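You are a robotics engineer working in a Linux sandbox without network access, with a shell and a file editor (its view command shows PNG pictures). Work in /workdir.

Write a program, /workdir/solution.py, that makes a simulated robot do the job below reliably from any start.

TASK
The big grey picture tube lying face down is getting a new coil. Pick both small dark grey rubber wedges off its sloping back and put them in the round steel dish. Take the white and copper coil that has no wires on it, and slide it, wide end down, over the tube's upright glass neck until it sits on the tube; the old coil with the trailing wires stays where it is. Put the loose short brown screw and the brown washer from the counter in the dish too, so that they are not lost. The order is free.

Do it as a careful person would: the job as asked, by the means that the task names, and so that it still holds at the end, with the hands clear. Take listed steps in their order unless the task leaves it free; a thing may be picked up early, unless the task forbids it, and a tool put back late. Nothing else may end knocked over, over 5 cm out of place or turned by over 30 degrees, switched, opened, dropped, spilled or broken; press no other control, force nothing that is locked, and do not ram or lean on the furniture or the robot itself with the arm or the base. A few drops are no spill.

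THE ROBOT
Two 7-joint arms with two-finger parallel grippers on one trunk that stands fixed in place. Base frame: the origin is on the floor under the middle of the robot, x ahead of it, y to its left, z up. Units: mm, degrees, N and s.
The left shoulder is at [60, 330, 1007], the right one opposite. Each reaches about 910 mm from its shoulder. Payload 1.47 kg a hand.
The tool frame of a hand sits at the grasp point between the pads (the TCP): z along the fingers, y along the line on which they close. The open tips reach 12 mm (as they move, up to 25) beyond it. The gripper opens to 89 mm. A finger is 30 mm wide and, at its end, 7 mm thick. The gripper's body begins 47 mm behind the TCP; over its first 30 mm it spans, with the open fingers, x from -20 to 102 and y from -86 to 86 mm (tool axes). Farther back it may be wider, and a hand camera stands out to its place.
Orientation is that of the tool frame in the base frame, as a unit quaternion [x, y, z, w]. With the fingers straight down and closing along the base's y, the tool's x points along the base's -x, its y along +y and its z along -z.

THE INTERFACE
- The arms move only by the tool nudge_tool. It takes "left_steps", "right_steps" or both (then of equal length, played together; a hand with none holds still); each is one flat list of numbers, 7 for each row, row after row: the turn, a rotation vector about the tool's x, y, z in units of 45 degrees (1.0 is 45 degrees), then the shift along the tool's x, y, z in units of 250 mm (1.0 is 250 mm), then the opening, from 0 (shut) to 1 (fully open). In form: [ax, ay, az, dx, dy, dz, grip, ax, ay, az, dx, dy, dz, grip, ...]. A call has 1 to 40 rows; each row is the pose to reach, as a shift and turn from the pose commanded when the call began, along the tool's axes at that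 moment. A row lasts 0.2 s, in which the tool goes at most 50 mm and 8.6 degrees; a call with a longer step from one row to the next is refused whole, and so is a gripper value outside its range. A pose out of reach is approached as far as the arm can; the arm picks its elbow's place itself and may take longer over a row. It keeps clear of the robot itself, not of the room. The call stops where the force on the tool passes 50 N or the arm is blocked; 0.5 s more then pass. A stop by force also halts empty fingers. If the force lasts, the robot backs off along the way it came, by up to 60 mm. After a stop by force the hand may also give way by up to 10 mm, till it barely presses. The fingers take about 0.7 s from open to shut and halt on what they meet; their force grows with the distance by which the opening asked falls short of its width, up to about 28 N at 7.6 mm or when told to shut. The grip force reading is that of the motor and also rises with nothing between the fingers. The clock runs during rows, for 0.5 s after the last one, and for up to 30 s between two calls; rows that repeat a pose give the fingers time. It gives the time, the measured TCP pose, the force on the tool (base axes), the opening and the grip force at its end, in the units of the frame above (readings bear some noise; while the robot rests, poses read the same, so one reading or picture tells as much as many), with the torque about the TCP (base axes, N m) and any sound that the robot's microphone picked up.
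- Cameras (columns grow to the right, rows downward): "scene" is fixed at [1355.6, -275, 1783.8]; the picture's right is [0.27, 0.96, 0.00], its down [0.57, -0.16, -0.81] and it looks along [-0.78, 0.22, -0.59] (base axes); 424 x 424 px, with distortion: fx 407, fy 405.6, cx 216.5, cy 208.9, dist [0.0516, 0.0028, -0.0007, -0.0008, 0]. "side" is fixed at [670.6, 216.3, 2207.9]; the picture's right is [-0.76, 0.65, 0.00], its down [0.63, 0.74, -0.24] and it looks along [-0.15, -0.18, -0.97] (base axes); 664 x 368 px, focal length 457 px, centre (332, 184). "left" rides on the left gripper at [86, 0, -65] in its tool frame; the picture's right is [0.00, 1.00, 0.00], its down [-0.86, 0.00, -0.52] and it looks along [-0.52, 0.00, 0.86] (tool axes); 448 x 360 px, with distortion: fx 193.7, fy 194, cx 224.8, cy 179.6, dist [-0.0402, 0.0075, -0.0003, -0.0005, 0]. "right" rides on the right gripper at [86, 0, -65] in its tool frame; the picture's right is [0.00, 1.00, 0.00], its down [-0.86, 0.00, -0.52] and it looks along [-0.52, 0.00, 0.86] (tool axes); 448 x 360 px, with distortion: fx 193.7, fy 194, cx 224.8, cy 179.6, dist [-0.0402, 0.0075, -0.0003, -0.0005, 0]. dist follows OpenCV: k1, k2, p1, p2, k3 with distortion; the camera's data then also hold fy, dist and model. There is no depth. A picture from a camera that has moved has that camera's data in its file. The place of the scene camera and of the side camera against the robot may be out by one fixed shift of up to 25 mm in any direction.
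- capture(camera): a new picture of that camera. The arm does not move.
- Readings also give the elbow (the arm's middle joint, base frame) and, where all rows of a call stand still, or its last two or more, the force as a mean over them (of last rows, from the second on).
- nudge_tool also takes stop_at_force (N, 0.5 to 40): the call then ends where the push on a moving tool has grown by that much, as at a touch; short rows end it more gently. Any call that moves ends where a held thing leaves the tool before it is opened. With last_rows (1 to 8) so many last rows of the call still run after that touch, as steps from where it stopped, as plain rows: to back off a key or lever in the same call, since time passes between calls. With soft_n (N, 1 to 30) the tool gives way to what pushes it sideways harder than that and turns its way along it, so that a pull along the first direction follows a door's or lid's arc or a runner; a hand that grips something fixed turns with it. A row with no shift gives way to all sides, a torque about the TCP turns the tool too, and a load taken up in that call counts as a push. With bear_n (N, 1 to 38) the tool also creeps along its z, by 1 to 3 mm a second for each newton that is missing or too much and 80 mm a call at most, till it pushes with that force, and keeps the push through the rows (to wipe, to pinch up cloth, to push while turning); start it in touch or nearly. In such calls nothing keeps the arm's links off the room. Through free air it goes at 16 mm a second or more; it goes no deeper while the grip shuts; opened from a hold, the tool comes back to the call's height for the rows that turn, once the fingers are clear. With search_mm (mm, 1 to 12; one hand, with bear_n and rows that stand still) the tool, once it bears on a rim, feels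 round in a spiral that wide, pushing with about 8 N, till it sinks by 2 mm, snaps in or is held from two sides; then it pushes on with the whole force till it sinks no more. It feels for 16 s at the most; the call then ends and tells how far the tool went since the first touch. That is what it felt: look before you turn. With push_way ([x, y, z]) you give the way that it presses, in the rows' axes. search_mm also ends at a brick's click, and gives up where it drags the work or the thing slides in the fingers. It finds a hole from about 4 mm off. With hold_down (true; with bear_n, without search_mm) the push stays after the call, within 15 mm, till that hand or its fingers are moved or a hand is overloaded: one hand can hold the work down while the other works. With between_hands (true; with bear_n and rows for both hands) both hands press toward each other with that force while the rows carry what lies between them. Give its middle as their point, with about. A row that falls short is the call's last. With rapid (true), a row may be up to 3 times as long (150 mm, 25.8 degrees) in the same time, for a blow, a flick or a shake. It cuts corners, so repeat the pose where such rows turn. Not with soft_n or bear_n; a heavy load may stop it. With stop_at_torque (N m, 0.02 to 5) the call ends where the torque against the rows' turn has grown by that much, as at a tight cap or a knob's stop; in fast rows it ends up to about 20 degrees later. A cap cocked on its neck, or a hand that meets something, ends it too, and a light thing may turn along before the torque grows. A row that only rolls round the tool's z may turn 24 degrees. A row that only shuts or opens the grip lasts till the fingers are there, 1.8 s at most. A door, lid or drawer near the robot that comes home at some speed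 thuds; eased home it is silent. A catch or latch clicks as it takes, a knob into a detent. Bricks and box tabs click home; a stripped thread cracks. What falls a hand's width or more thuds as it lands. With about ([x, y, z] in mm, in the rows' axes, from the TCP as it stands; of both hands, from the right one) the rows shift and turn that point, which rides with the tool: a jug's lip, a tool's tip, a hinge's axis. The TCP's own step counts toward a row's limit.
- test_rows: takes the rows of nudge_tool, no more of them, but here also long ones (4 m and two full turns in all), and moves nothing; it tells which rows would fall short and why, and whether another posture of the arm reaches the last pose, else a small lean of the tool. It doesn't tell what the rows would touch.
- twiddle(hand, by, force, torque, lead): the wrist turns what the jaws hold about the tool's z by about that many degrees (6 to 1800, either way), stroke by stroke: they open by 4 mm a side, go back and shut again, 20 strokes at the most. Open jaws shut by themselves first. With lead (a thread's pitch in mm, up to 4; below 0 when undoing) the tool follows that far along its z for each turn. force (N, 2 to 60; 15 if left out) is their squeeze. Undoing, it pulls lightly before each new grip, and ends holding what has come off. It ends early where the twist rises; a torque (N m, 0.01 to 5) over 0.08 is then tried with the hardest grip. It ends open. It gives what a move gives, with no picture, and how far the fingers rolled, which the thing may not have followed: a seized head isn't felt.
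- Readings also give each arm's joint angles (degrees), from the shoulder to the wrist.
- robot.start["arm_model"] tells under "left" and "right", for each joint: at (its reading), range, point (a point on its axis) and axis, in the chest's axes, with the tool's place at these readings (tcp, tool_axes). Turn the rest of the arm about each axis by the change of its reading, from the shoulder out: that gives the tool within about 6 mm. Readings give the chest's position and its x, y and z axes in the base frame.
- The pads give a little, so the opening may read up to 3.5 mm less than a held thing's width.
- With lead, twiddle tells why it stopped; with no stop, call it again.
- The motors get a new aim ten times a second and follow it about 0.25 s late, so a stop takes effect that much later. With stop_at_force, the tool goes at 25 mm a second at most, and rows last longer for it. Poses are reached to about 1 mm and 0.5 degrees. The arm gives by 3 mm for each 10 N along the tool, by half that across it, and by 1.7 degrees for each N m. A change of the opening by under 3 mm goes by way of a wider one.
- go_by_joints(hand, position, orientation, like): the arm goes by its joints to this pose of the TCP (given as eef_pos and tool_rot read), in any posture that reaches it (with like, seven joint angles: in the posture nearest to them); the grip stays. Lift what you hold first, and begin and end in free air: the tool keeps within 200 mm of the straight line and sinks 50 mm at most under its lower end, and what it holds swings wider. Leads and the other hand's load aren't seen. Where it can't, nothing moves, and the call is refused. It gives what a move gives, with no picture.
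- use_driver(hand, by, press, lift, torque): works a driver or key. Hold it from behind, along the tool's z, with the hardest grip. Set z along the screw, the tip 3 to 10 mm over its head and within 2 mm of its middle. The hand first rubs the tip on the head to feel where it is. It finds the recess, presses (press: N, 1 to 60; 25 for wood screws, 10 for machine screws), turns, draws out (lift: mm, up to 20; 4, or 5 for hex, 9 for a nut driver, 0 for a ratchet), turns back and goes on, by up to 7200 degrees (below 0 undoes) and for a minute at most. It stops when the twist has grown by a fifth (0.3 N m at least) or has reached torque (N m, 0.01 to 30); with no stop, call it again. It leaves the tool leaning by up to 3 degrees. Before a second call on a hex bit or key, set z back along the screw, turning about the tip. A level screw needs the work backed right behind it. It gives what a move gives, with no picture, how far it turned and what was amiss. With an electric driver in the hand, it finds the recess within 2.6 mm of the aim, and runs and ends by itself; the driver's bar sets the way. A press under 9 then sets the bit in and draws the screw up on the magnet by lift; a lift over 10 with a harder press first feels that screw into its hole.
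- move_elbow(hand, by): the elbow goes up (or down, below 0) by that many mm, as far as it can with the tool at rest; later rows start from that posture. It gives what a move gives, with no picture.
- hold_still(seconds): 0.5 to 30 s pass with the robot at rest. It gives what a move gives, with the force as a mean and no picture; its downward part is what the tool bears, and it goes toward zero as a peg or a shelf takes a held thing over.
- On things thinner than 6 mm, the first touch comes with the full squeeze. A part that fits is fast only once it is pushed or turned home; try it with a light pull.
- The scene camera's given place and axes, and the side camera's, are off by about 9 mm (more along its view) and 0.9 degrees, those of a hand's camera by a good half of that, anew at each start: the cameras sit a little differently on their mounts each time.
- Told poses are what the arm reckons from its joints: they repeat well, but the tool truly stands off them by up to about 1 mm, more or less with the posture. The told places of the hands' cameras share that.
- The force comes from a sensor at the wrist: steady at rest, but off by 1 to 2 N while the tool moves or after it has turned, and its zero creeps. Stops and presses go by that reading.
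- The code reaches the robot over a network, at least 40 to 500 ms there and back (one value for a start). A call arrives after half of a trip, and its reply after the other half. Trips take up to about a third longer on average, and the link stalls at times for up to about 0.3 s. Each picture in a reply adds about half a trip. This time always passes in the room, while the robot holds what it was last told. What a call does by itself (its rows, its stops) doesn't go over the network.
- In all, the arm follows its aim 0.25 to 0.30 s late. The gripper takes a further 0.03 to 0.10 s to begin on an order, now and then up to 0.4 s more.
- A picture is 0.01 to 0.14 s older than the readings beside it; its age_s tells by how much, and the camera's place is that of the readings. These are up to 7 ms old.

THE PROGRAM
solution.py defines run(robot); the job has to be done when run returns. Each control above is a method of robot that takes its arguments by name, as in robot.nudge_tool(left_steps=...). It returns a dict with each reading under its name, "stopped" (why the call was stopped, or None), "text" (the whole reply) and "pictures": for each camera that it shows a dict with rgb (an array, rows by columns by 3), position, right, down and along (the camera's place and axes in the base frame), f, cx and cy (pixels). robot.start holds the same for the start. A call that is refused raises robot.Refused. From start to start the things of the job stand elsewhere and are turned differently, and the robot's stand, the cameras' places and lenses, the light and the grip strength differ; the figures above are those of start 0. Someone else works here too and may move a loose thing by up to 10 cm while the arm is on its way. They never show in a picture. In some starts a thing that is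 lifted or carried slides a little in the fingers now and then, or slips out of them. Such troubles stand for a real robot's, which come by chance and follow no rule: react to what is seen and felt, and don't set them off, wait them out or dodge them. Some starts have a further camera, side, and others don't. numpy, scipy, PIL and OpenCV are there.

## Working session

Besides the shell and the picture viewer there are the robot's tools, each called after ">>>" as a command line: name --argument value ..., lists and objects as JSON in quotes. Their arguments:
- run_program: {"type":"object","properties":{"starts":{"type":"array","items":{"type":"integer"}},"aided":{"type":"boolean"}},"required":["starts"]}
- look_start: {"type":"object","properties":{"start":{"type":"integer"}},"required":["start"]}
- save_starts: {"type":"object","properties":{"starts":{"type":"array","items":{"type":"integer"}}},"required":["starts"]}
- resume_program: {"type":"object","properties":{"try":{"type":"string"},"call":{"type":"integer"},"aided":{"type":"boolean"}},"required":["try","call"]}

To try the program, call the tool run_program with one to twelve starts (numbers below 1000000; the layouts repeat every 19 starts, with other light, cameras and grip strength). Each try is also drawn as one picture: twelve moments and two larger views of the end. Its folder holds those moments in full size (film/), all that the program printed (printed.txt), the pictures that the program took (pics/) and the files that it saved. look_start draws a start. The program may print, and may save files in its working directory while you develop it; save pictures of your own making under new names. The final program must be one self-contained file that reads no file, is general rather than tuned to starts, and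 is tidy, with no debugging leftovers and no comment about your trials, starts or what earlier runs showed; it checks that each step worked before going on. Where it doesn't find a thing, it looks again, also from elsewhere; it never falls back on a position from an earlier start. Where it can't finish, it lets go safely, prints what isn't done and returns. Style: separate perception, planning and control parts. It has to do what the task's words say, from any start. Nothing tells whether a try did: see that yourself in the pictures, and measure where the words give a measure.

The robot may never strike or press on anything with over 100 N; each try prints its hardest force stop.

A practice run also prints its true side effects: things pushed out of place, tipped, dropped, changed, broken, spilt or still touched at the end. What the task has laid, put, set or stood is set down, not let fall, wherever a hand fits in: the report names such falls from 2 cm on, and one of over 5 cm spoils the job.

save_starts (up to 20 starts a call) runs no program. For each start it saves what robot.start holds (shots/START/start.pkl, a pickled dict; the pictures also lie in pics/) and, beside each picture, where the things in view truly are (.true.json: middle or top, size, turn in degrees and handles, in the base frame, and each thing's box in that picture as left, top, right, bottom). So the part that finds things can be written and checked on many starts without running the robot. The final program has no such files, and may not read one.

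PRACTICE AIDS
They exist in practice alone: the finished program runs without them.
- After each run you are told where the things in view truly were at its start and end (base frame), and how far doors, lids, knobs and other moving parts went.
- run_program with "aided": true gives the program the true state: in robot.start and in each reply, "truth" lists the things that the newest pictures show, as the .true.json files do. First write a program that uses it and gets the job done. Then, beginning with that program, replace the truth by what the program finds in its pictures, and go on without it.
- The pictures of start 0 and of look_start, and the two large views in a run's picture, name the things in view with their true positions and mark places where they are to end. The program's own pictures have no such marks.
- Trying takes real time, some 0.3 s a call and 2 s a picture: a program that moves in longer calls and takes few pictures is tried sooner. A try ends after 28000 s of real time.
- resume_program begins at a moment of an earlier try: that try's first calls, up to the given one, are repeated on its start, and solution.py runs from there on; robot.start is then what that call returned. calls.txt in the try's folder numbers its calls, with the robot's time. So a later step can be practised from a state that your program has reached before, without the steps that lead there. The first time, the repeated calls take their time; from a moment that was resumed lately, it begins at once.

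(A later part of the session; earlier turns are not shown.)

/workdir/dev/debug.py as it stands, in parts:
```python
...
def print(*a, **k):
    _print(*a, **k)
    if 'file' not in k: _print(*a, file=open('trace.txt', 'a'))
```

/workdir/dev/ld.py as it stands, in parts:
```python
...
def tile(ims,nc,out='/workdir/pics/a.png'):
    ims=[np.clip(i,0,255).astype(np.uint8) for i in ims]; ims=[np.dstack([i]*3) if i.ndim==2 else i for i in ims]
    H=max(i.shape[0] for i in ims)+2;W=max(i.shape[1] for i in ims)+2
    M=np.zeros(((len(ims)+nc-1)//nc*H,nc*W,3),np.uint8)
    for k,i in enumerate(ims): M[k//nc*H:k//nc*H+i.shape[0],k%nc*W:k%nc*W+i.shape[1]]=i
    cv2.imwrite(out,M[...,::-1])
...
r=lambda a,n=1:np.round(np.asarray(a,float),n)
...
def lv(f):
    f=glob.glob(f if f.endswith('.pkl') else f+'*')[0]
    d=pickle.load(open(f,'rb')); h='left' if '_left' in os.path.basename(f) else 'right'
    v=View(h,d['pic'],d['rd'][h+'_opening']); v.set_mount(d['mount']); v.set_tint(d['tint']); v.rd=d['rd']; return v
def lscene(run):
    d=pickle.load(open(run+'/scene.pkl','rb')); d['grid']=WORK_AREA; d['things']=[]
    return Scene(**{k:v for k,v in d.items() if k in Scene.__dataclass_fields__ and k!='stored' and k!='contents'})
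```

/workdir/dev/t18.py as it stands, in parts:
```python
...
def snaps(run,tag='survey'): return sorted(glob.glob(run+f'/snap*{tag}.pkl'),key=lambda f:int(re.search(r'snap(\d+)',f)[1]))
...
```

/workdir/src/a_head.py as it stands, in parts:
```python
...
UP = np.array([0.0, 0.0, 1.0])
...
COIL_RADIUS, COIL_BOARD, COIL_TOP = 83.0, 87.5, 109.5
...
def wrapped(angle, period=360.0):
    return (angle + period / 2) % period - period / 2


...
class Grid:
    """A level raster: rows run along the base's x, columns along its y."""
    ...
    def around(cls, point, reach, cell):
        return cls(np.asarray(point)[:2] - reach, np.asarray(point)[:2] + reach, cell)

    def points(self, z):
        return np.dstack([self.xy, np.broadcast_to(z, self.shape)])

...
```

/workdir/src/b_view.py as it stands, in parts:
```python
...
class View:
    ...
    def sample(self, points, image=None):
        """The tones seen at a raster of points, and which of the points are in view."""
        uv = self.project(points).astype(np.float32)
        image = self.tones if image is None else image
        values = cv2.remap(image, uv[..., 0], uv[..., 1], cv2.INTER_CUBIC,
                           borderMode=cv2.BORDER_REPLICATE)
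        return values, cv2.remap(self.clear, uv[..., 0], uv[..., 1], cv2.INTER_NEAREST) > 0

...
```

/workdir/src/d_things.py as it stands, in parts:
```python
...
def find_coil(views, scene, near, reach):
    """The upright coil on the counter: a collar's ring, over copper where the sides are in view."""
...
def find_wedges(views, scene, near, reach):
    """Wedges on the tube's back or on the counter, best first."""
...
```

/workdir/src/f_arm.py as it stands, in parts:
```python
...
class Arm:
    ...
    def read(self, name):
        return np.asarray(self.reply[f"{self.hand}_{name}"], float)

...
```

```bash
cd /workdir && sed -n 230,420p src/g_job.py; cat dev/debug.py dev/build.sh dev/ld.py dev/edit.py; sed -n 1,60p dev/t18.py
```

```text
        arm.way_out = []
        if thing.kind == "coil":
            self.find_collar(arm, arm.look())

    # ---- setting down ----

    def deliver(self, arm):
        """Bring the held thing to its place, or else to where the other hand can take it over."""
        approach = plan_delivery(arm.hold, self.scene, Obstacles(self.scene))
        if approach is None:
            self.stand(arm, other_hand(arm.hand))
        elif arm.hold.kind == "coil":
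            self.seat(arm, approach)
        else:
            self.store(arm, approach)

    def let_go(self, arm, way_out):
        """Open the hand on a thing that stands and draw back; tells where the thing stands."""
        hold, pose = arm.hold, arm.pose
        arm.way_out = way_out
        arm.release()
        self.back_out(arm)
        return Thing(hold.kind, pose.p + pose.R @ hold.foot, wrapped(pose.azimuth + hold.turned))

    def stand(self, arm, taker):
        """Stand the held thing on a free spot of the counter, for a given hand to take."""
        self.back_out(arm)
        approach = plan_standing(arm.hold, self.scene, Obstacles(self.scene), taker, arm.pose.p)
        if approach is None:
            raise Setback(f"there is no free spot for the {NAMES[arm.hold.kind]}")
        trace("stand", approach.contact.p, approach.contact.azimuth, approach.contact.tilt, approach.cost)
        self.carry(arm, approach.near)
        arm.way_out = [approach.near]
        self.touch_down(arm, approach, early=12.0, late=12.0)
        thing = self.let_go(arm, [approach.near, approach.far])
        self.scene.things.append(replace(thing, foot=at_height(thing.foot, self.scene.counter)))

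    def store(self, arm, approach):
        """Set the held thing on the dish's floor and see that it lies there."""
        scene, kind = self.scene, arm.hold.kind
        trace("store", approach.contact.p, approach.contact.azimuth, approach.contact.tilt, approach.cost)
        self.carry(arm, approach.near)
        dish = find_dish([arm.look()], scene, scene.dish, 125)
        if dish is None or apart(dish, scene.dish) > 8:
            arm.glide([approach.far], 20.0)
            dish = find_dish([arm.look()], scene, scene.dish, 125)
        if dish is None:
            raise Setback("the dish is not where it was seen")
        shift, scene.dish = dish - scene.dish, dish
        if np.linalg.norm(shift) > 8:
            raise Replan("the dish has been moved")
        approach = approach.shifted(shift / 2)
        arm.glide([approach.near], 20.0)
        arm.way_out = [approach.near]
        self.touch_down(arm, approach, early=22.0, late=8.0)
        self.let_go(arm, [approach.near, approach.far])
        missing = self.missing(kind)
        self.count_stored(arm.look())
        if self.missing(kind) == missing:
            raise Setback(f"the {NAMES[kind]} is not to be seen in the dish")

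    def centre_on_neck(self, arm, within):
        """With the neck's tip under the collar, shift until it is seen in its middle."""
        for _ in range(5):
            view = arm.look()
            top = self.find_collar(arm, view)
            tip, score = fit_round([view], NECK_TIP, self.scene.neck, 10, 0, 0.4)
            trace("tip", tip - top, score)
            if score < 0.45 or apart(tip, top) < within:
                return
            arm.glide([arm.pose.shifted(at_height(tip - top, 0.0))])

    def seat(self, arm, approach):
        """Slide the coil down the neck, and let go only once the tube bears it."""
        neck = self.scene.neck

        def depth():
            pose = arm.pose
            return neck[2] - COIL_TOP - (pose.p + pose.R @ arm.hold.foot)[2]

        def at_depth(wanted):
            return arm.pose.shifted((depth() - wanted) * UP)

        def sink():
            return arm.feel(at_depth(SEATED_DEPTH + 14.0), force=5.0)

        self.carry(arm, approach.contact)
        arm.glide([arm.pose.shifted(at_height(neck - self.find_collar(arm, arm.look()), 0.0))])
        arm.way_out = [arm.pose]
        for attempt in range(4):
            for stage, within in ((-34.0, 1.5), (-8.0, 0.45)):
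                arm.feel(at_depth(stage), force=6.0, step=10.0)
                self.centre_on_neck(arm, within)
            touched = sink()
            if touched and depth() < SEATED_DEPTH - 8.0:
                if attempt > 0:
                    arm.search(width=4.0, force=6.0)
                touched = sink()
            trace("seat", touched, depth())
            if touched and abs(depth() - SEATED_DEPTH) < 8.0:
                break
            arm.glide([at_depth(-36.0)], 10.0)
        else:
            raise Setback("the coil does not slide down the neck")
        self.let_go(arm, [arm.pose.shifted(-90.0 * arm.pose.R[:, 2])])
        self.scene.fitted = find_fitted_coil([arm.look()], self.scene)
        if not self.scene.fitted:
            raise Setback("the coil is not to be seen on the tube")

    def lower(self, arm):
        """As a last resort, lower the held thing onto what lies under it and let go there."""
        start = arm.pose
        arm.feel(replace(start, p=at_height(start.p, self.scene.counter)), step=6.0)
        self.let_go(arm, [start, start.shifted(-60.0 * start.R[:, 2])])

    # ---- the whole ----

    def missing(self, kind):
        """How many things of a kind are not in their place yet."""
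        if self.scene is None:
            return WANTED[kind]
        return WANTED[kind] - len(self.scene.fitted if kind == "coil" else self.scene.stored[kind])

    def lost(self, kind):
        """How many of the missing things have no known place."""
        return self.missing(kind) - len(self.scene.of_kind(kind))

    def holding(self):
        return next((arm for arm in self.arms.values() if arm.hold), None)

    def advance(self, kind):
        """Do the next step for one kind of thing."""
        if self.holding():
            self.deliver(self.holding())
        elif self.scene.of_kind(kind):
            self.take(min(self.scene.of_kind(kind), key=lambda thing: sum(
                apart(grasp.contact.p, thing.foot) < 40 for grasp in self.grasps)))
        else:
            raise Setback(f"no {NAMES[kind]} is in sight")

    def empty_hands(self):
        """Stand a held thing on the counter, or failing that on what lies under it."""
        for step in (lambda arm: self.stand(arm, arm.hand),) * 2 + (self.lower,):
            if self.holding():
                self.attempt(step, self.holding())

    def attempt(self, step, *arguments):
        """Do a step; returns what went wrong, if anything did."""
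        try:
            step(*arguments)
        except self.troubles as trouble:
            print(f"Setback: {trouble}.")
            if isinstance(trouble, Slip):
                self.scene.drops.append(trouble.drop)
            return trouble
        return None

    def refresh(self):
        self.empty_hands()
        self.survey()

    def work(self):
        """Go through the kinds in order; after a setback, put the load down and look anew."""
        for hand, arm in self.arms.items():
            self.attempt(arm.unfold, PARKED[hand])
        stale = True
        for kind in list(WANTED) * PASSES:
            setbacks = 0
            while self.missing(kind) and setbacks < MOST_SETBACKS:
                trouble = self.attempt(self.refresh) if stale else self.attempt(self.advance, kind)
                stale = trouble is not None and not isinstance(trouble, Replan)
                setbacks += trouble is not None

    def finish(self):
        """Leave the hands empty and clear, and tell how far the job has come."""
        self.empty_hands()
        for arm in self.arms.values():
            self.attempt(self.park, arm)
        undone = [f"{self.missing(kind)} x {NAMES[kind]}" for kind in WANTED if self.missing(kind)]
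        print("Not in place: " + ", ".join(undone) + "." if undone else
              "Done: the coil sits on the tube; the wedges, the screw and the washer are in the dish.")


def run(robot):
    job = Job(robot)
    try:
        job.work()
    finally:
        job.finish()


import pickle as _pk
_n = [0]
def _look(self):
    pic = self.robot.capture(camera=self.hand)["pictures"][self.hand]
    import sys
    tag = sys._getframe(1).f_code.co_name
    _pk.dump({'pic': pic, 'rd': {k: v for k, v in self.reply.items() if k not in ('pictures', 'text')}, 'mount': self.mount, 'tint': self.tint}, open(f'snap{_n[0]:02d}_{self.hand}_{tag}.pkl', 'wb'))
    trace('snap', _n[0], tag, 't', self.reply['t']); _n[0] += 1
    view = View(self.hand, pic, self.opening)
    view.set_mount(self.mount)
    view.set_tint(self.tint)
    return view
Arm.look = _look
_finish = Job.finish
def _fin(self):
    if self.scene: _pk.dump(self.scene.__dict__ | {'grid': None, 'things': [t.__dict__ for t in self.scene.things], 'fitted': []}, open('scene.pkl', 'wb'))
    _finish(self)
Job.finish = _fin

_print = print
def print(*a, **k):
    _print(*a, **k)
    if 'file' not in k: _print(*a, file=open('trace.txt', 'a'))
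cd /workdir; cat src/[a-z]_*.py dev/debug.py "$@" > solution.py; python3 -c "import ast;ast.parse(open('/workdir/solution.py').read())"
import pickle,glob,json,os,sys,numpy as np
src=''.join(open(f).read() for f in sorted(glob.glob('/workdir/src/[a-z]_*.py')))
exec(compile(src,'solution_src','exec'))
def trace(*what):
    print(*[np.round(w, 2 if np.ndim(w) == 0 else 1) if isinstance(w, (float, np.floating, np.ndarray)) else w for w in what])
def truth(s):
    th={}
    for f in glob.glob(f'/workdir/shots/{s%19}/pics/*.true.json'):
        for t in json.load(open(f))['things']: th[(t['name'],tuple(t['centre']))]=t
    T={}
    for (n,c),t in sorted(th.items()): T.setdefault(n,[]).append(t)
    T['neck']=np.array(T['picture tube'][0]['centre'])+[-27,4,166]
    return T
def loadview(f,mounts=None):
    d=pickle.load(open(f,'rb')); h='left' if '_left' in os.path.basename(f) else 'right'
    v=View(h,d['pic'],d['rd'][h+'_opening']); v.rd=d['rd']
    if mounts: v.set_mount(mounts[h])
    return v
def survey(run):
    V=[loadview(f) for f in sorted(glob.glob(run+'/*survey.pkl'))]
    c=run+'/cal.cache'
    if os.path.exists(c) and not os.environ.get('RECAL'):
        m,P=pickle.load(open(c,'rb'))
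        for v in V: v.set_mount(m[v.hand])
    else:
        m,P=calibrate(V); pickle.dump((m,P),open(c,'wb'))
    return V,m,P
def sn(run): return int(run.split('start')[-1])
RUNS=sorted(glob.glob('/workdir/runs/009_*'),key=sn)
def tile(ims,nc,out='/workdir/pics/a.png'):
    ims=[np.clip(i,0,255).astype(np.uint8) for i in ims]; ims=[np.dstack([i]*3) if i.ndim==2 else i for i in ims]
    H=max(i.shape[0] for i in ims)+2;W=max(i.shape[1] for i in ims)+2
    M=np.zeros(((len(ims)+nc-1)//nc*H,nc*W,3),np.uint8)
    for k,i in enumerate(ims): M[k//nc*H:k//nc*H+i.shape[0],k%nc*W:k%nc*W+i.shape[1]]=i
    cv2.imwrite(out,M[...,::-1])
def tinted(run):
    V,m,P=survey(run); z=counter_height(P)
    g=Grid((380,-750),(1100,700),6.0); tints={}
    for h in HANDS:
        tints[h]=counter_tint([v for v in V if v.hand==h],g.points(z))
    for v in V: v.set_tint(tints[v.hand])
    return V,z,P
r=lambda a,n=1:np.round(np.asarray(a,float),n)
np.set_printoptions(suppress=True,linewidth=200)
def lv(f):
    f=glob.glob(f if f.endswith('.pkl') else f+'*')[0]
    d=pickle.load(open(f,'rb')); h='left' if '_left' in os.path.basename(f) else 'right'
    v=View(h,d['pic'],d['rd'][h+'_opening']); v.set_mount(d['mount']); v.set_tint(d['tint']); v.rd=d['rd']; return v
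def lscene(run):
    d=pickle.load(open(run+'/scene.pkl','rb')); d['grid']=WORK_AREA; d['things']=[]
    return Scene(**{k:v for k,v in d.items() if k in Scene.__dataclass_fields__ and k!='stored' and k!='contents'})
def sub(f,a,b):
    f='/workdir/src/'+f; s=open(f).read(); assert s.count(a)==1,(f,a[:60],s.count(a)); open(f,'w').write(s.replace(a,b))
def between(f,a,b,new):
    f='/workdir/src/'+f; s=open(f).read(); assert s.count(a)==1,(f,a,s.count(a)); i=s.index(a); j=s.index(b,i+1) if b else len(s); open(f,'w').write(s[:i]+new+s[j:])
exec(open('/workdir/dev/ld.py').read())
import copy,re
def snaps(run,tag='survey'): return sorted(glob.glob(run+f'/snap*{tag}.pkl'),key=lambda f:int(re.search(r'snap(\d+)',f)[1]))
ALL=[x for x in sorted(glob.glob('/workdir/runs/0[012][0159]_start*')) if len(snaps(x))>=8 and x[-14:-8]!='runs/020']
def on_hand(view):
    v=copy.copy(view); v.p,v.R,v.clear=np.roll(CAMERA_AT,-1),np.roll(CAMERA_AXES,-1,0),np.ones_like(view.clear); return v
if __name__=='__main__':
  ims=[];prof=[]
  for run in ALL:
    V=[loadview(f) for f in snaps(run)[:8]]
    for h in HANDS:
        own=[on_hand(v) for v in V if v.hand==h]
        g=Grid((-28,-42),(28,2),0.25)
        sc=match_round(own,((3.2,-1,0.5),(4.4,1,0.5)),g,15.0)
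        a,sa=peak(sc,g); b,sb=peak(sc*(g.distance_from(a)>12),g)
        if a[0]>b[0]: a,b,sa,sb=b,a,sb,sa
        print(run[-11:],h,r(a,2),r(b,2),r([sa,sb],2),r(np.linalg.norm(a-b),2))
        t=mosaic(own,g.points(15.0))[...,0]
        d=g.distance_from(a); prof.append([t[(d>k)&(d<k+.25)].mean()-t[d<7].mean() for k in np.arange(1,8,.25)])
        im=np.dstack([(t-np.median(t[d<7]))*200+128]*3).clip(0,255).astype(np.uint8).copy()
        for c in (a,b): cv2.circle(im,g.index(c)[::-1],2,(255,0,0),-1)
        ims.append(im.transpose(1,0,2)[::-1])
  print(dict(zip(np.arange(1,8,.25).tolist(),r(np.mean(prof,0),2).tolist())))
  tile(ims,7)
```

```bash
cd /workdir && ls runs | tail -40 | tr '\n' ' '; cat dev/t27.py | head -50; cat runs/032_start37/trace.txt | cut -c1-170 | head -70; ls runs/032_start37
```

```text
012_start24 013_start24 014_start24 015_start19 016_start24 017_start24 018_start24 019_start24 020_start24 021_start24 022_start20 023_start24 024_start24 025_start25 025_start26 025_start28 025_start29 026_start30 026_start31 026_start32 026_start33 026_start34 026_start35 027_start35 028_start35 029_start35 030_start35 031_start35 032_start22 032_start36 032_start37 032_start38 032_start39 032_start40 032_start41 032_start42 032_start43 032_start44 032_start45 032_start46 # features of all wedge candidates
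exec(open('/workdir/dev/t18.py').read().split("if __name__")[0])
import sys
def trace(*a): pass
def feats(tones,grid,band,azimuth):
    at=(grid.xy-band)@[1,1j]/np.exp(1j*np.radians(azimuth))
    b=tones[(abs(at.real)<2.5)&(abs(at.imag)<6)]; o=tones[(abs(at.real+16)<8)&(abs(at.imag)<6)]
    if np.isnan(b).any() or np.isnan(o).any(): return [np.nan]*7
    q=np.percentile(o[:,0],[25,75])
    return [*(np.median(b,0)-np.median(o,0)),q[1]-q[0],*np.median(o,0)]
out=[]
runs=sorted(glob.glob('/workdir/runs/025_*')+glob.glob('/workdir/runs/026_*')+glob.glob('/workdir/runs/032_*'))[int(sys.argv[1])::2]
for run in runs:
    sc=lscene(run); S=snaps(run); sets=[S[k:k+8] for k in range(0,len(S),8)][:4]
    sets+=[[f] for f in snaps(run,'find_again')[:10]+snaps(run,'look_closely')[:3]+snaps(run,'store')[:2]]
    for fs in sets:
        V=[lv(f) for f in fs]
        near,reach=((650,-100),580) if len(V)>1 else (V[0].rd[V[0].hand+'_eef_pos'],190)
        grid=Grid.around(near,reach+42,1.7); z=sc.ground(grid)+9
        scores,azs=match_wedge(V,grid,z,np.arange(0,360,12.)); scores*=(grid.distance_from(near)<reach)*within_reach(grid.xy)
        tones=mosaic(V,grid.points(z))
        for _ in range(14):
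            band,score=peak(scores,grid)
            if score<0.25: break
            scores[grid.distance_from(band)<12]=0
            if not sc.is_open(band): continue
            w=fit_wedge(V,sc,band,azs[grid.index(band)])
            d=w.foot[:2]-sc.neck[:2]
            true=any(np.linalg.norm(d-c)<7 and abs(wrapped(w.azimuth-a))<20 for c,a in (((-88,27),343),((-33,-85),69)))
            out.append((run[-11:],os.path.basename(fs[0])[:6],len(V),true,w.foot.round().tolist(),w.azimuth,score,w.score,feats(tones,grid,w.foot[:2]+11*heading(w.azimuth)[:2],w.azimuth),sc.tube[sc.grid.index(band)]>0))
pickle.dump(out,open(f'/tmp/wf{sys.argv[1]}.pkl','wb'))
   l [ 360.9  400.  1350.7] 0 45 89.0 [-1.3  0.2  0.9] 
   r [ 359.9 -399.8 1350. ] 0 45 89.0 [ 0.2  0.  -0.5] 
   l [ 400.5  329.5 1330.1] 0 45 0.0 [-1.5  0.   0.6] 
snap 0 survey t 11.6
   l [ 480.2  109.9 1330.1] 35 48 0.0 [-1.8  0.   0.9] 
snap 1 survey t 14.1
   l [ 540.1  300.6 1330.5] 0 25 0.0 [-1.4  0.1  1.2] 
snap 2 survey t 16.8
   l [ 459.2  479.5 1330.2] -40 55 0.0 [-2.1 -0.3  0.8] 
snap 3 survey t 19.7
   l [ 360.2  399.8 1349.3] 0 45 0.0 [-2.   0.5  1. ] 
   r [ 399.6 -329.5 1329.7] 0 45 0.0 [ 0.  -0.3 -0.5] 
snap 4 survey t 25.2
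   r [ 520.6 -110.8 1320.8] -35 42 0.0 [ 0.3  0.1 -0.1] 
snap 5 survey t 27.8
   r [ 620.3 -259.5 1289.4] 5 28 0.0 [ 0.2 -0.2 -0.3] 
snap 6 survey t 30.5
   r [ 471.1 -479.9 1301.1] 45 55 0.0 [ 0.2  0.1 -0.3] 
snap 7 survey t 33.4
   r [ 359.9 -400.4 1350.6] 0 45 0.0 [ 0.1 -0.2 -0.5] 
counter 900.33 neck [ 710.4  249.5 1230.8]
coil [ 788.  -195.7 1008.3] 0.78
dish [ 555.3 -124.4] 0.64
wedge [621.4 277.5] 342.0 0.57
wedge [676.6 165.2] 69.0 0.54
wedge [1110.8 -306.1] 312.0 0.34
spot [1159.1  -11.5] 1084.5 [46.5 31. ] 0.02 0.82
spot [1205.4 -136.5] 659.25 [20.8 41.6] 0.32 0.62
spot [1149.3 -255.6] 650.25 [20.6 44.2] 0.26 0.67
spot [ 645.9 -324. ] 546.75 [25.5 24. ] 0.45 1.0
spot [1139.    21.8] 472.5 [33.  19.5] 0.1 0.88
spot [1110.9 -254. ] 441.0 [34.3 17. ] 0.3 0.64
spot [ 587.8 -437.5] 348.75 [19.5 19.5] 0.57 1.0
spot [1019.  -510.8] 326.25 [18. 21.] 1.11 0.46
spot [1120.6  -44.9] 326.25 [19.1 19.1] -0.51 0.95
spot [1142.4  -78.3] 276.75 [16.5 18. ] -0.41 0.87
survey [('coil', [788.0, -196.0, 899.0]), ('wedge', [621.0, 277.0, 1041.0]), ('wedge', [677.0, 165.0, 1042.0]), ('brass', [646.0, -324.0, 899.0]), ('brass', [588.0, -438.
grasp wedge left [ 607.5  282.  1065.4] -18.0 35.76 0.14
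   l [ 537.8  305.2 1167.5] -18 36 41.9 [-1.7 -0.6  0.8] 
snap 8 find_again t 57.9
wedge [677.  163.4] 75.0 0.63
wedge [622.1 276.4] 345.0 0.6
wedge [642.1 388.5] 276.0 0.32
   l [ 588.   287.8 1095.3] -18 36 41.9 [0.2 0.3 0.2] 
snap 9 find_again t 62.9
wedge [676.9 163.6] 75.0 0.57
wedge [643.1 386. ] 276.0 0.29
Setback: the rubber wedge is not where it was seen.
   l [ 537.8  303.7 1167.8] -18 36 41.9 [ 0.4  0.7 -0.2] 
   l [ 361.4  401.4 1350. ] 0 45 41.9 [-0.2  0.5  0.1] 
   l [ 429.8  219.7 1330.3] 20 48 0.0 [0.  0.5 0.2] 
snap 10 survey t 72.0
   l [ 480.    40.2 1319.9] -25 40 0.0 [ 0.5  0.6 -0.2] 
snap 11 survey t 74.9
   l [ 561.1  180.3 1330.8] -5 30 0.0 [-0.1  0.2  0.3] 
snap 12 survey t 77.0
   l [ 520.3  419.6 1340.5] -15 35 0.0 [-0.5  0.5  0. ] 
snap 13 survey t 79.5
   l [ 359.5  399.5 1349.6] 0 45 0.0 [0.1 0.3 0.3] 
   r [ 430.3 -419.3 1299.1] 15 38 0.0 [ 0.3  0.1 -0.4] 
snap 14 survey t 83.9
   r [ 579.4 -380.3 1280.7] -10 30 0.0 [ 0.4 -0.1 -0.1] 
snap 15 survey t 86.0
   r [ 539.4 -130.8 1300.3] 5 25 0.0 [ 0.4 -0.3 -0.4] 
snap 16 survey t 88.7
   r [ 470.5 -159.9 1320.3] 40 48 0.0 [ 0.4  0.1 -0.4] 
snap 17 survey t 91.4
   r [ 359.8 -400.4 1349.2] 0 45 0.0 [ 0.7  0.  -0.2] 
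coil [ 788.2 -195.8 1008.3] 0.78
dish [ 555.3 -125.5] 0.64
calls.txt
film
film.png
pics
printed.txt
scene.pkl
snap00_left_survey.pkl
snap01_left_survey.pkl
snap02_left_survey.pkl
snap03_left_survey.pkl
snap04_right_survey.pkl
snap05_right_survey.pkl
snap06_right_survey.pkl
snap07_right_survey.pkl
snap08_left_find_again.pkl
snap09_left_find_again.pkl
snap100_right_look_closely.pkl
snap101_left_survey.pkl
snap102_left_survey.pkl
snap103_left_survey.pkl
snap104_left_survey.pkl
snap105_right_survey.pkl
snap106_right_survey.pkl
snap107_right_survey.pkl
snap108_right_survey.pkl
snap109_right_look_closely.pkl
snap10_left_survey.pkl
snap110_right_look_closely.pkl
snap111_left_find_again.pkl
snap112_left_find_again.pkl
snap113_right_find_again.pkl
snap11_left_survey.pkl
snap12_left_survey.pkl
snap13_left_survey.pkl
snap14_right_survey.pkl
snap15_right_survey.pkl
snap16_right_survey.pkl
snap17_right_survey.pkl
snap18_left_find_again.pkl
snap19_left_find_again.pkl
snap20_left_survey.pkl
snap21_left_survey.pkl
snap22_left_survey.pkl
snap23_left_survey.pkl
snap24_right_survey.pkl
snap25_right_survey.pkl
snap26_right_survey.pkl
snap27_right_survey.pkl
snap28_left_find_again.pkl
snap29_left_find_again.pkl
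snap30_left_survey.pkl
snap31_left_survey.pkl
snap32_left_survey.pkl
snap33_left_survey.pkl
snap34_right_survey.pkl
snap35_right_survey.pkl
snap36_right_survey.pkl
snap37_right_survey.pkl
snap38_left_find_again.pkl
snap39_left_find_again.pkl
snap40_left_survey.pkl
snap41_left_survey.pkl
snap42_left_survey.pkl
snap43_left_survey.pkl
snap44_right_survey.pkl
snap45_right_survey.pkl
snap46_right_survey.pkl
snap47_right_survey.pkl
snap48_left_find_again.pkl
snap49_left_find_again.pkl
snap50_left_take.pkl
snap51_left_survey.pkl
snap52_left_survey.pkl
snap53_left_survey.pkl
snap54_left_survey.pkl
snap55_right_survey.pkl
snap56_right_survey.pkl
snap57_right_survey.pkl
snap58_right_survey.pkl
snap59_right_look_closely.pkl
snap60_left_find_again.pkl
snap61_left_find_again.pkl
snap62_left_take.pkl
snap63_left_seat.pkl
snap64_left_centre_on_neck.pkl
snap65_left_centre_on_neck.pkl
snap66_left_centre_on_neck.pkl
snap67_left_centre_on_neck.pkl
snap68_left_centre_on_neck.pkl
snap69_left_seat.pkl
snap70_right_find_again.pkl
snap71_right_find_again.pkl
snap72_right_store.pkl
snap73_right_store.pkl
snap74_right_find_again.pkl
snap75_right_find_again.pkl
snap76_right_store.pkl
snap77_right_store.pkl
snap78_right_find_again.pkl
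snap79_left_survey.pkl
snap80_left_survey.pkl
snap81_left_survey.pkl
snap82_left_survey.pkl
snap83_right_survey.pkl
snap84_right_survey.pkl
snap85_right_survey.pkl
snap86_right_survey.pkl
snap87_right_look_closely.pkl
snap88_right_look_closely.pkl
snap89_left_find_again.pkl
snap90_right_find_again.pkl
snap91_left_survey.pkl
snap92_left_survey.pkl
snap93_left_survey.pkl
snap94_left_survey.pkl
snap95_right_survey.pkl
snap96_right_survey.pkl
snap97_right_survey.pkl
snap98_right_survey.pkl
snap99_right_look_closely.pkl
solution.py
trace.txt
```

```bash
cd /workdir && cat > dev/t28.py <<'E'
# new find_wedges on all saved looks: misses of true wedges and false hits
exec(open('/workdir/dev/t18.py').read().split("if __name__")[0])
import sys,time
def trace(*a): pass
runs=sorted(glob.glob('/workdir/runs/025_*')+glob.glob('/workdir/runs/026_*')+glob.glob('/workdir/runs/032_*'))[int(sys.argv[1])::2]
def kind(w,sc):
    d=w.foot[:2]-sc.neck[:2]
    for k,(c,a) in enumerate((((-88,27),343),((-33,-85),69))):
        if np.linalg.norm(d-c)<8 and abs(wrapped(w.azimuth-a))<20: return f'W{k}:{w.score:.2f}'
    return f'??{w.foot.round().tolist()}:{w.score:.2f}'
for run in runs:
    sc=lscene(run); sc.drops=[]; S=snaps(run); sets=[S[k:k+8] for k in range(8,len(S),8)][:2]
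    sets+=[[f] for f in snaps(run,'find_again')[:6]+snaps(run,'look_closely')[:3]]
    print(run[-11:])
    for fs in sets:
        V=[lv(f) for f in fs]
        near,reach=((650,-100),580) if len(V)>1 else (V[0].rd[V[0].hand+'_eef_pos'],190)
        t=time.time(); W=find_wedges(V,sc,near,reach)
        print('   ',os.path.basename(fs[0])[:22],len(V),r(near,0),[kind(w,sc) for w in W],round(time.time()-t,1))
E
(OMP_NUM_THREADS=1 python3 dev/t28.py 0 > /tmp/a0.txt 2>&1 &  OMP_NUM_THREADS=1 python3 dev/t28.py 1 > /tmp/a1.txt 2>&1; wait); cat /tmp/a0.txt /tmp/a1.txt
```

```text
025_start25
    snap08_left_find_again 1 [ 486.  305. 1167.] ['W1:0.66', 'W0:0.62'] 1.9
    snap09_left_find_again 1 [ 538.  287. 1095.] ['W0:0.61', 'W1:0.57'] 1.8
    snap12_right_find_agai 1 [ 594.   82. 1167.] ['W1:0.56'] 1.9
    snap13_right_find_agai 1 [ 614.  134. 1096.] ['W1:0.60'] 1.9
    snap16_left_find_again 1 [ 680. -109. 1089.] [] 1.9
    snap17_left_find_again 1 [ 752. -141. 1044.] ['??[802.0, -125.0, 899.0]:0.53'] 2.0
025_start28
    snap08_left_find_again 1 [ 487.  353. 1172.] ['W0:0.60', 'W1:0.50'] 2.0
    snap09_left_find_again 1 [ 537.  338. 1098.] ['W1:0.63', 'W0:0.58'] 2.0
    snap12_right_find_agai 1 [ 595.  131. 1172.] ['W1:0.55'] 2.0
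    snap13_right_find_agai 1 [ 614.  182. 1099.] ['W1:0.64'] 2.0
    snap16_left_find_again 1 [ 738.  -25. 1094.] ['??[767.0, -37.0, 903.0]:0.62', '??[768.0, -52.0, 903.0]:0.48'] 2.0
    snap17_left_find_again 1 [ 812.  -46. 1048.] ['??[843.0, -10.0, 903.0]:0.46'] 2.0
026_start30
    snap25_left_survey.pkl 8 [ 650. -100.] [] 11.4
    snap35_left_survey.pkl 8 [ 650. -100.] [] 11.5
    snap08_left_find_again 1 [ 537.  355. 1168.] ['W1:0.62', 'W0:0.61'] 2.1
    snap09_left_find_again 1 [ 588.  339. 1095.] ['W0:0.59', 'W1:0.58'] 2.1
    snap12_right_find_agai 1 [ 634.  100. 1142.] ['W1:0.48'] 1.7
    snap13_right_find_agai 1 [ 659.  169. 1087.] ['W1:0.54'] 2.0
    snap16_right_find_agai 1 [ 790.  -94. 1090.] [] 2.0
    snap17_right_find_agai 1 [ 866.  -74. 1044.] [] 2.2
026_start32
    snap32_left_survey.pkl 8 [ 650. -100.] [] 11.9
    snap44_left_survey.pkl 8 [ 650. -100.] [] 11.2
    snap08_right_find_agai 1 [ 644.   65. 1154.] ['W1:0.52'] 1.9
    snap09_right_find_agai 1 [ 664.  126. 1091.] ['W1:0.63', 'W0:0.54'] 1.9
    snap12_left_find_again 1 [ 538.  306. 1167.] ['W0:0.66'] 1.9
    snap13_left_find_again 1 [ 588.  287. 1094.] ['W0:0.60'] 2.0
    snap16_right_find_agai 1 [ 756. -176. 1088.] ['??[791.0, -173.0, 898.0]:0.57'] 2.0
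    snap17_right_find_agai 1 [ 834. -161. 1043.] [] 2.0
026_start34
    snap26_left_survey.pkl 8 [ 650. -100.] [] 11.4
    snap36_left_survey.pkl 8 [ 650. -100.] [] 11.6
    snap08_left_find_again 1 [ 488.  306. 1168.] ['W1:0.64', 'W0:0.62'] 2.1
    snap09_left_find_again 1 [ 537.  288. 1097.] ['W0:0.60', 'W1:0.56'] 2.1
    snap12_right_find_agai 1 [ 596.   81. 1170.] ['W1:0.47'] 2.0
    snap13_right_find_agai 1 [ 616.  131. 1096.] ['W1:0.62'] 2.0
    snap16_left_find_again 1 [ 643.  -76. 1091.] ['??[677.0, -117.0, 901.0]:0.51'] 2.0
    snap17_left_find_again 1 [ 715. -104. 1045.] [] 1.9
032_start22
    snap10_left_survey.pkl 8 [ 650. -100.] ['W0:0.61', 'W1:0.56'] 11.1
    snap20_left_survey.pkl 8 [ 650. -100.] ['W0:0.56', 'W1:0.56'] 11.5
    snap08_left_find_again 1 [ 538.  254. 1169.] ['W1:0.65', 'W0:0.65'] 2.0
    snap09_left_find_again 1 [ 588.  238. 1095.] ['W0:0.59', 'W1:0.57'] 1.8
    snap18_left_find_again 1 [ 539.  256. 1168.] ['W0:0.63', 'W1:0.59'] 2.1
    snap19_left_find_again 1 [ 587.  238. 1095.] ['W0:0.63', 'W1:0.58'] 2.0
    snap28_left_find_again 1 [ 539.  260. 1167.] ['W0:0.64'] 2.0
    snap29_left_find_again 1 [ 588.  239. 1095.] ['W1:0.62', 'W0:0.60'] 2.0
    snap84_right_look_clos 1 [ 588. -297. 1076.] [] 1.5
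    snap93_right_look_clos 1 [ 589. -298. 1077.] [] 1.7
    snap102_right_look_clo 1 [ 587. -297. 1077.] [] 1.6
032_start37
    snap10_left_survey.pkl 8 [ 650. -100.] ['W0:0.56', 'W1:0.52'] 11.5
    snap20_left_survey.pkl 8 [ 650. -100.] ['W0:0.54', 'W1:0.52'] 11.6
    snap08_left_find_again 1 [ 538.  305. 1168.] ['W1:0.64', 'W0:0.60'] 2.1
    snap09_left_find_again 1 [ 588.  288. 1095.] ['W1:0.57', 'W0:0.57'] 2.1
    snap18_left_find_again 1 [ 537.  299. 1168.] ['W1:0.65', 'W0:0.59'] 1.9
    snap19_left_find_again 1 [ 587.  287. 1096.] ['W1:0.56', 'W0:0.55'] 1.7
    snap28_left_find_again 1 [ 536.  304. 1168.] ['W1:0.66', 'W0:0.57'] 1.7
    snap29_left_find_again 1 [ 588.  288. 1095.] ['W1:0.57', 'W0:0.55'] 1.9
    snap59_right_look_clos 1 [ 555. -126. 1075.] [] 1.9
    snap87_right_look_clos 1 [ 555. -126. 1075.] [] 1.7
    snap88_right_look_clos 1 [ 737. -102. 1072.] [] 1.5
032_start39
    snap10_left_survey.pkl 8 [ 650. -100.] ['W0:0.63', 'W1:0.59'] 10.9
    snap08_left_find_again 1 [ 435.  349. 1168.] ['W1:0.66', 'W0:0.57'] 1.8
    snap09_left_find_again 1 [ 488.  336. 1097.] ['W1:0.58', 'W0:0.54'] 1.9
    snap18_left_find_again 1 [ 437.  354. 1169.] ['W1:0.67', 'W0:0.57'] 1.9
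    snap19_left_find_again 1 [ 488.  338. 1096.] ['W1:0.61', 'W0:0.55'] 1.9
    snap22_right_find_agai 1 [ 544.  131. 1168.] ['W1:0.55'] 1.9
    snap23_right_find_agai 1 [ 563.  183. 1097.] ['W1:0.60'] 2.0
032_start41
    snap31_left_survey.pkl 8 [ 650. -100.] [] 11.0
    snap08_right_find_agai 1 [ 644.   31. 1169.] ['W1:0.48'] 1.9
    snap09_right_find_agai 1 [ 663.   82. 1097.] ['W1:0.50'] 1.9
    snap12_left_find_again 1 [ 538.  258. 1168.] ['W0:0.66'] 1.9
    snap13_left_find_again 1 [ 589.  238. 1096.] ['W0:0.54'] 1.8
    snap16_right_find_agai 1 [ 809. -225. 1089.] [] 1.9
    snap17_right_find_agai 1 [ 886. -215. 1046.] [] 1.9
032_start43
    snap08_right_find_agai 1 [ 590.  133. 1169.] ['W1:0.51'] 1.9
    snap09_right_find_agai 1 [ 612.  182. 1096.] ['W1:0.54', 'W0:0.53'] 1.9
    snap12_left_find_again 1 [ 487.  354. 1167.] ['W0:0.61'] 1.8
    snap13_left_find_again 1 [ 536.  337. 1096.] ['W0:0.59'] 1.8
    snap16_left_find_again 1 [ 716.  -25. 1089.] [] 1.9
    snap17_left_find_again 1 [ 791.  -47. 1045.] ['??[829.0, -15.0, 899.0]:0.54'] 1.9
032_start45
    snap08_left_find_again 1 [ 538.  254. 1167.] ['W1:0.67', 'W0:0.66'] 1.8
    snap09_left_find_again 1 [ 588.  237. 1094.] ['W0:0.61', 'W1:0.58'] 1.7
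    snap12_right_find_agai 1 [ 645.   31. 1166.] ['W1:0.54'] 1.8
    snap13_right_find_agai 1 [ 666.   82. 1094.] ['W1:0.63'] 1.8
    snap16_right_find_agai 1 [ 795. -178. 1087.] [] 1.9
    snap17_right_find_agai 1 [ 873. -164. 1043.] [] 1.8
025_start26
    snap08_left_survey.pkl 8 [ 650. -100.] ['W0:0.52'] 9.1
    snap16_left_survey.pkl 8 [ 650. -100.] ['W0:0.48'] 11.3
    snap24_left_find_again 1 [ 538.  258. 1173.] ['W1:0.64', 'W0:0.63'] 2.0
    snap25_left_find_again 1 [ 589.  244. 1101.] ['W1:0.59', 'W0:0.56'] 2.0
    snap28_right_find_agai 1 [ 646.   34. 1174.] ['W1:0.58'] 2.0
    snap29_right_find_agai 1 [ 661.   80. 1100.] ['??[673.0, 113.0, 1046.0]:0.51'] 2.0
    snap33_right_find_agai 1 [ 790. -180. 1096.] ['??[852.0, -201.0, 905.0]:0.54'] 2.0
    snap34_right_find_agai 1 [ 864. -165. 1050.] ['??[890.0, -199.0, 905.0]:0.52'] 1.9
025_start29
    snap25_left_survey.pkl 8 [ 650. -100.] [] 11.4
    snap08_right_find_agai 1 [ 593.   80. 1168.] ['W1:0.52'] 2.1
    snap09_right_find_agai 1 [ 613.  134. 1099.] ['W1:0.58', 'W0:0.55'] 2.0
    snap12_left_find_again 1 [ 485.  298. 1170.] ['W0:0.65'] 2.1
    snap13_left_find_again 1 [ 536.  284. 1097.] ['W0:0.55'] 2.0
    snap16_left_find_again 1 [ 752.  -90. 1084.] ['??[793.0, -148.0, 901.0]:0.44', '??[799.0, -81.0, 901.0]:0.42'] 2.0
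    snap17_left_find_again 1 [ 829. -118. 1046.] [] 2.0
026_start31
    snap35_left_survey.pkl 8 [ 650. -100.] [] 11.9
    snap08_left_find_again 1 [ 539.  307. 1166.] ['W1:0.65', 'W0:0.65'] 2.1
    snap09_left_find_again 1 [ 588.  289. 1093.] ['W0:0.61', 'W1:0.58'] 2.0
    snap12_right_find_agai 1 [ 638.   64. 1155.] ['W1:0.51'] 1.9
    snap13_right_find_agai 1 [ 661.  125. 1091.] ['W1:0.59'] 2.0
    snap16_right_find_agai 1 [ 809. -121. 1088.] [] 2.0
    snap17_right_find_agai 1 [ 886. -101. 1043.] [] 2.0
026_start33
    snap08_left_find_again 1 [ 489.  304. 1169.] ['W0:0.65'] 2.0
    snap09_left_find_again 1 [ 539.  289. 1094.] ['W0:0.63', 'W1:0.61'] 2.0
    snap12_right_find_agai 1 [ 595.   81. 1168.] ['W1:0.55'] 1.9
    snap13_right_find_agai 1 [ 614.  133. 1096.] ['W1:0.62'] 2.0
    snap16_left_find_again 1 [ 687. -122. 1089.] ['??[724.0, -160.0, 899.0]:0.57'] 2.1
    snap17_left_find_again 1 [ 758. -153. 1044.] [] 2.0
026_start35
    snap08_left_find_again 1 [ 489.  259. 1168.] ['W1:0.66', 'W0:0.62', '??[604.0, 405.0, 996.0]:0.46'] 2.0
    snap09_left_find_again 1 [ 538.  239. 1095.] ['W0:0.58', 'W1:0.55'] 2.0
    snap12_right_find_agai 1 [ 594.   31. 1168.] ['W1:0.54'] 2.0
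    snap13_right_find_agai 1 [ 614.   83. 1096.] ['W1:0.57'] 1.9
    snap16_left_find_again 1 [ 645. -158. 1089.] ['??[758.0, -252.0, 900.0]:0.55', '??[671.0, -171.0, 900.0]:0.44'] 2.1
    snap17_left_find_again 1 [ 714. -191. 1045.] ['??[764.0, -218.0, 900.0]:0.58'] 2.0
032_start36
    snap10_left_survey.pkl 8 [ 650. -100.] ['W0:0.60'] 11.4
    snap23_left_survey.pkl 8 [ 650. -100.] [] 11.5
    snap08_right_find_agai 1 [ 600.  130. 1170.] ['W1:0.53'] 1.9
    snap09_right_find_agai 1 [ 616.  181. 1097.] ['W1:0.55', 'W0:0.51'] 2.0
    snap19_left_find_again 1 [ 487.  354. 1170.] ['W0:0.62'] 2.0
    snap20_left_find_again 1 [ 538.  337. 1096.] ['W0:0.62'] 2.0
    snap31_right_find_agai 1 [ 769. -153. 1090.] [] 2.0
    snap32_right_find_agai 1 [ 846. -132. 1045.] [] 1.8
    snap18_left_look_close 1 [ 518.  -62. 1077.] [] 2.0
032_start38
    snap08_right_find_agai 1 [ 596.   81. 1169.] ['W1:0.58'] 2.0
    snap09_right_find_agai 1 [ 613.  132. 1096.] ['W1:0.58', 'W0:0.53'] 2.0
    snap12_left_find_again 1 [ 485.  294. 1168.] ['W0:0.67'] 2.0
    snap13_left_find_again 1 [ 537.  283. 1095.] ['W0:0.57'] 1.9
    snap16_left_find_again 1 [ 736.  -66. 1090.] ['??[771.0, -85.0, 899.0]:0.52'] 2.0
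    snap17_left_find_again 1 [ 810.  -89. 1045.] ['??[865.0, -106.0, 899.0]:0.58'] 2.0
032_start40
    snap10_left_survey.pkl 8 [ 650. -100.] ['W0:0.55', 'W1:0.50'] 11.5
    snap23_left_survey.pkl 8 [ 650. -100.] ['W0:0.60'] 11.9
    snap08_left_find_again 1 [ 486.  403. 1167.] ['W0:0.63', 'W1:0.62'] 2.0
    snap09_left_find_again 1 [ 538.  387. 1095.] ['W0:0.62', 'W1:0.56'] 1.9
    snap19_right_find_agai 1 [ 590.  166. 1158.] ['W1:0.47'] 2.1
    snap20_right_find_agai 1 [ 611.  226. 1092.] ['W1:0.61', 'W0:0.56'] 2.0
    snap31_left_find_again 1 [ 487.  405. 1167.] ['W0:0.64'] 2.0
    snap32_left_find_again 1 [ 538.  388. 1095.] ['W0:0.61'] 2.0
    snap18_left_look_close 1 [ 502.   -0. 1078.] [] 2.0
032_start42
    snap08_left_find_again 1 [ 486.  304. 1167.] ['W0:0.64'] 2.0
    snap09_left_find_again 1 [ 539.  287. 1094.] ['W0:0.62', 'W1:0.59'] 2.1
    snap12_right_find_agai 1 [ 596.   82. 1167.] ['W1:0.57'] 2.0
    snap13_right_find_agai 1 [ 615.  132. 1095.] ['W1:0.63'] 1.8
    snap16_right_find_agai 1 [ 768. -148. 1088.] [] 1.7
    snap17_right_find_agai 1 [ 844. -130. 1044.] [] 1.8
032_start44
    snap30_left_survey.pkl 8 [ 650. -100.] [] 10.8
    snap08_left_find_again 1 [ 485.  302. 1168.] ['W1:0.64', 'W0:0.61'] 2.0
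    snap09_left_find_again 1 [ 536.  286. 1096.] ['W1:0.59', 'W0:0.58'] 1.9
    snap12_right_find_agai 1 [ 594.   83. 1170.] ['W1:0.54'] 1.8
    snap13_right_find_agai 1 [ 614.  132. 1097.] ['W1:0.60'] 1.8
    snap16_left_find_again 1 [ 680. -112. 1092.] [] 1.9
    snap17_left_find_again 1 [ 752. -139. 1044.] [] 1.9
032_start46
    snap10_left_survey.pkl 8 [ 650. -100.] ['W0:0.60', 'W1:0.53'] 11.1
    snap20_left_survey.pkl 8 [ 650. -100.] ['W0:0.59', 'W1:0.54'] 10.9
    snap08_left_find_again 1 [ 537.  306. 1167.] ['W0:0.63'] 1.9
    snap09_left_find_again 1 [ 587.  288. 1094.] ['W0:0.62', 'W1:0.59'] 1.9
    snap18_left_find_again 1 [ 538.  307. 1166.] ['W0:0.68'] 1.9
    snap19_left_find_again 1 [ 588.  289. 1094.] ['W0:0.60', 'W1:0.58'] 1.9
    snap28_left_find_again 1 [ 536.  306. 1166.] ['W0:0.61'] 1.9
    snap29_left_find_again 1 [ 588.  289. 1094.] ['W0:0.59', 'W1:0.57'] 1.8
    snap38_right_look_clos 1 [ 550. -211. 1076.] ['??[716.0, -233.0, 898.0]:0.49'] 1.8
    snap72_right_look_clos 1 [ 550. -210. 1075.] [] 1.8
    snap87_right_look_clos 1 [ 549. -211. 1074.] [] 1.6
```

```bash
cd /workdir && grep -h "^coil" runs/032_start36/trace.txt; for r in runs/02[5-9]_* runs/03*; do echo -n "$r: "; grep -h "^coil" $r/trace.txt | awk '{printf "%s ", $NF}'; echo; done; cat > dev/t29.py <<'E'
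exec(open('/workdir/dev/t18.py').read().split("if __name__")[0])
run='/workdir/runs/032_start36'; sc=lscene(run); S=snaps(run)
V=[lv(f) for f in S[8:16]]
c=find_coil(V,sc,(650,-100),750); print(c)
p=np.array([836.,-128,sc.counter+COIL_TOP]) if not c else c[0].foot+COIL_TOP*UP
g=Grid.around(p,100,0.8); ims=[]
for v in V:
    im,seen=v.sample(g.points(p[2]),v.rgb.astype(np.float32)); ims.append(im*seen[...,None])
tile(ims,4)
E
python3 dev/t29.py
```

```text
coil [ 851.1 -131.2 1009.4] 0.45
coil [ 850.  -128.  1009.4] 0.39
coil [ 850.5 -131.8 1009.4] 0.43
coil [ 851.9 -130.6 1009.4] 0.86
coil [ 852.6 -130.  1009.4] 0.98
coil [ 705.1  -91.  1009.4] 0.96
coil [ 706.   -91.5 1009.4] 0.96
runs/025_start25: 0.74 0.95 0.96 
runs/025_start26: 0.49 0.96 0.97 0.95 0.97 0.87 0.15 0.1 0.13 0.17 0.15 0.15 0.12 0.14 
runs/025_start28: 0.6 0.95 0.98 
runs/025_start29: 0.69 0.9 0.97 
runs/026_start30: 0.53 0.87 0.98 0.95 0.95 
runs/026_start31: 0.62 0.94 0.97 0.94 0.98 
runs/026_start32: 0.62 0.92 0.96 0.92 0.97 
runs/026_start33: 0.68 0.86 0.98 
runs/026_start34: 0.7 0.95 0.97 
runs/026_start35: 0.78 0.97 0.97 
runs/027_start35: 0.18 
runs/028_start35: 0.33 
runs/029_start35: 0.18 
runs/030_start35: 0.17 
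runs/031_start35: 0.2 
runs/032_start22: 0.62 0.69 0.58 0.64 0.57 0.94 0.96 0.72 0.88 0.98 
runs/032_start36: 0.45 0.39 0.43 0.86 0.98 0.96 0.96 
runs/032_start37: 0.78 0.78 0.74 0.82 0.74 0.92 0.95 0.8 0.95 0.93 
runs/032_start38: 0.73 0.97 0.97 
runs/032_start39: 0.64 0.67 0.9 0.93 
runs/032_start40: 0.74 0.75 0.71 0.9 0.96 
runs/032_start41: 0.64 0.94 0.96 0.93 0.98 
runs/032_start42: 0.68 0.94 0.93 0.96 0.93 
runs/032_start43: 0.75 0.96 0.94 
runs/032_start44: 0.6 0.94 0.95 
runs/032_start45: 0.68 0.92 0.99 0.96 0.96 
runs/032_start46: 0.73 0.74 0.72 0.73 0.7 0.91 0.97 
coil [ 850.  -128.  1009.4] 0.39
[]
```

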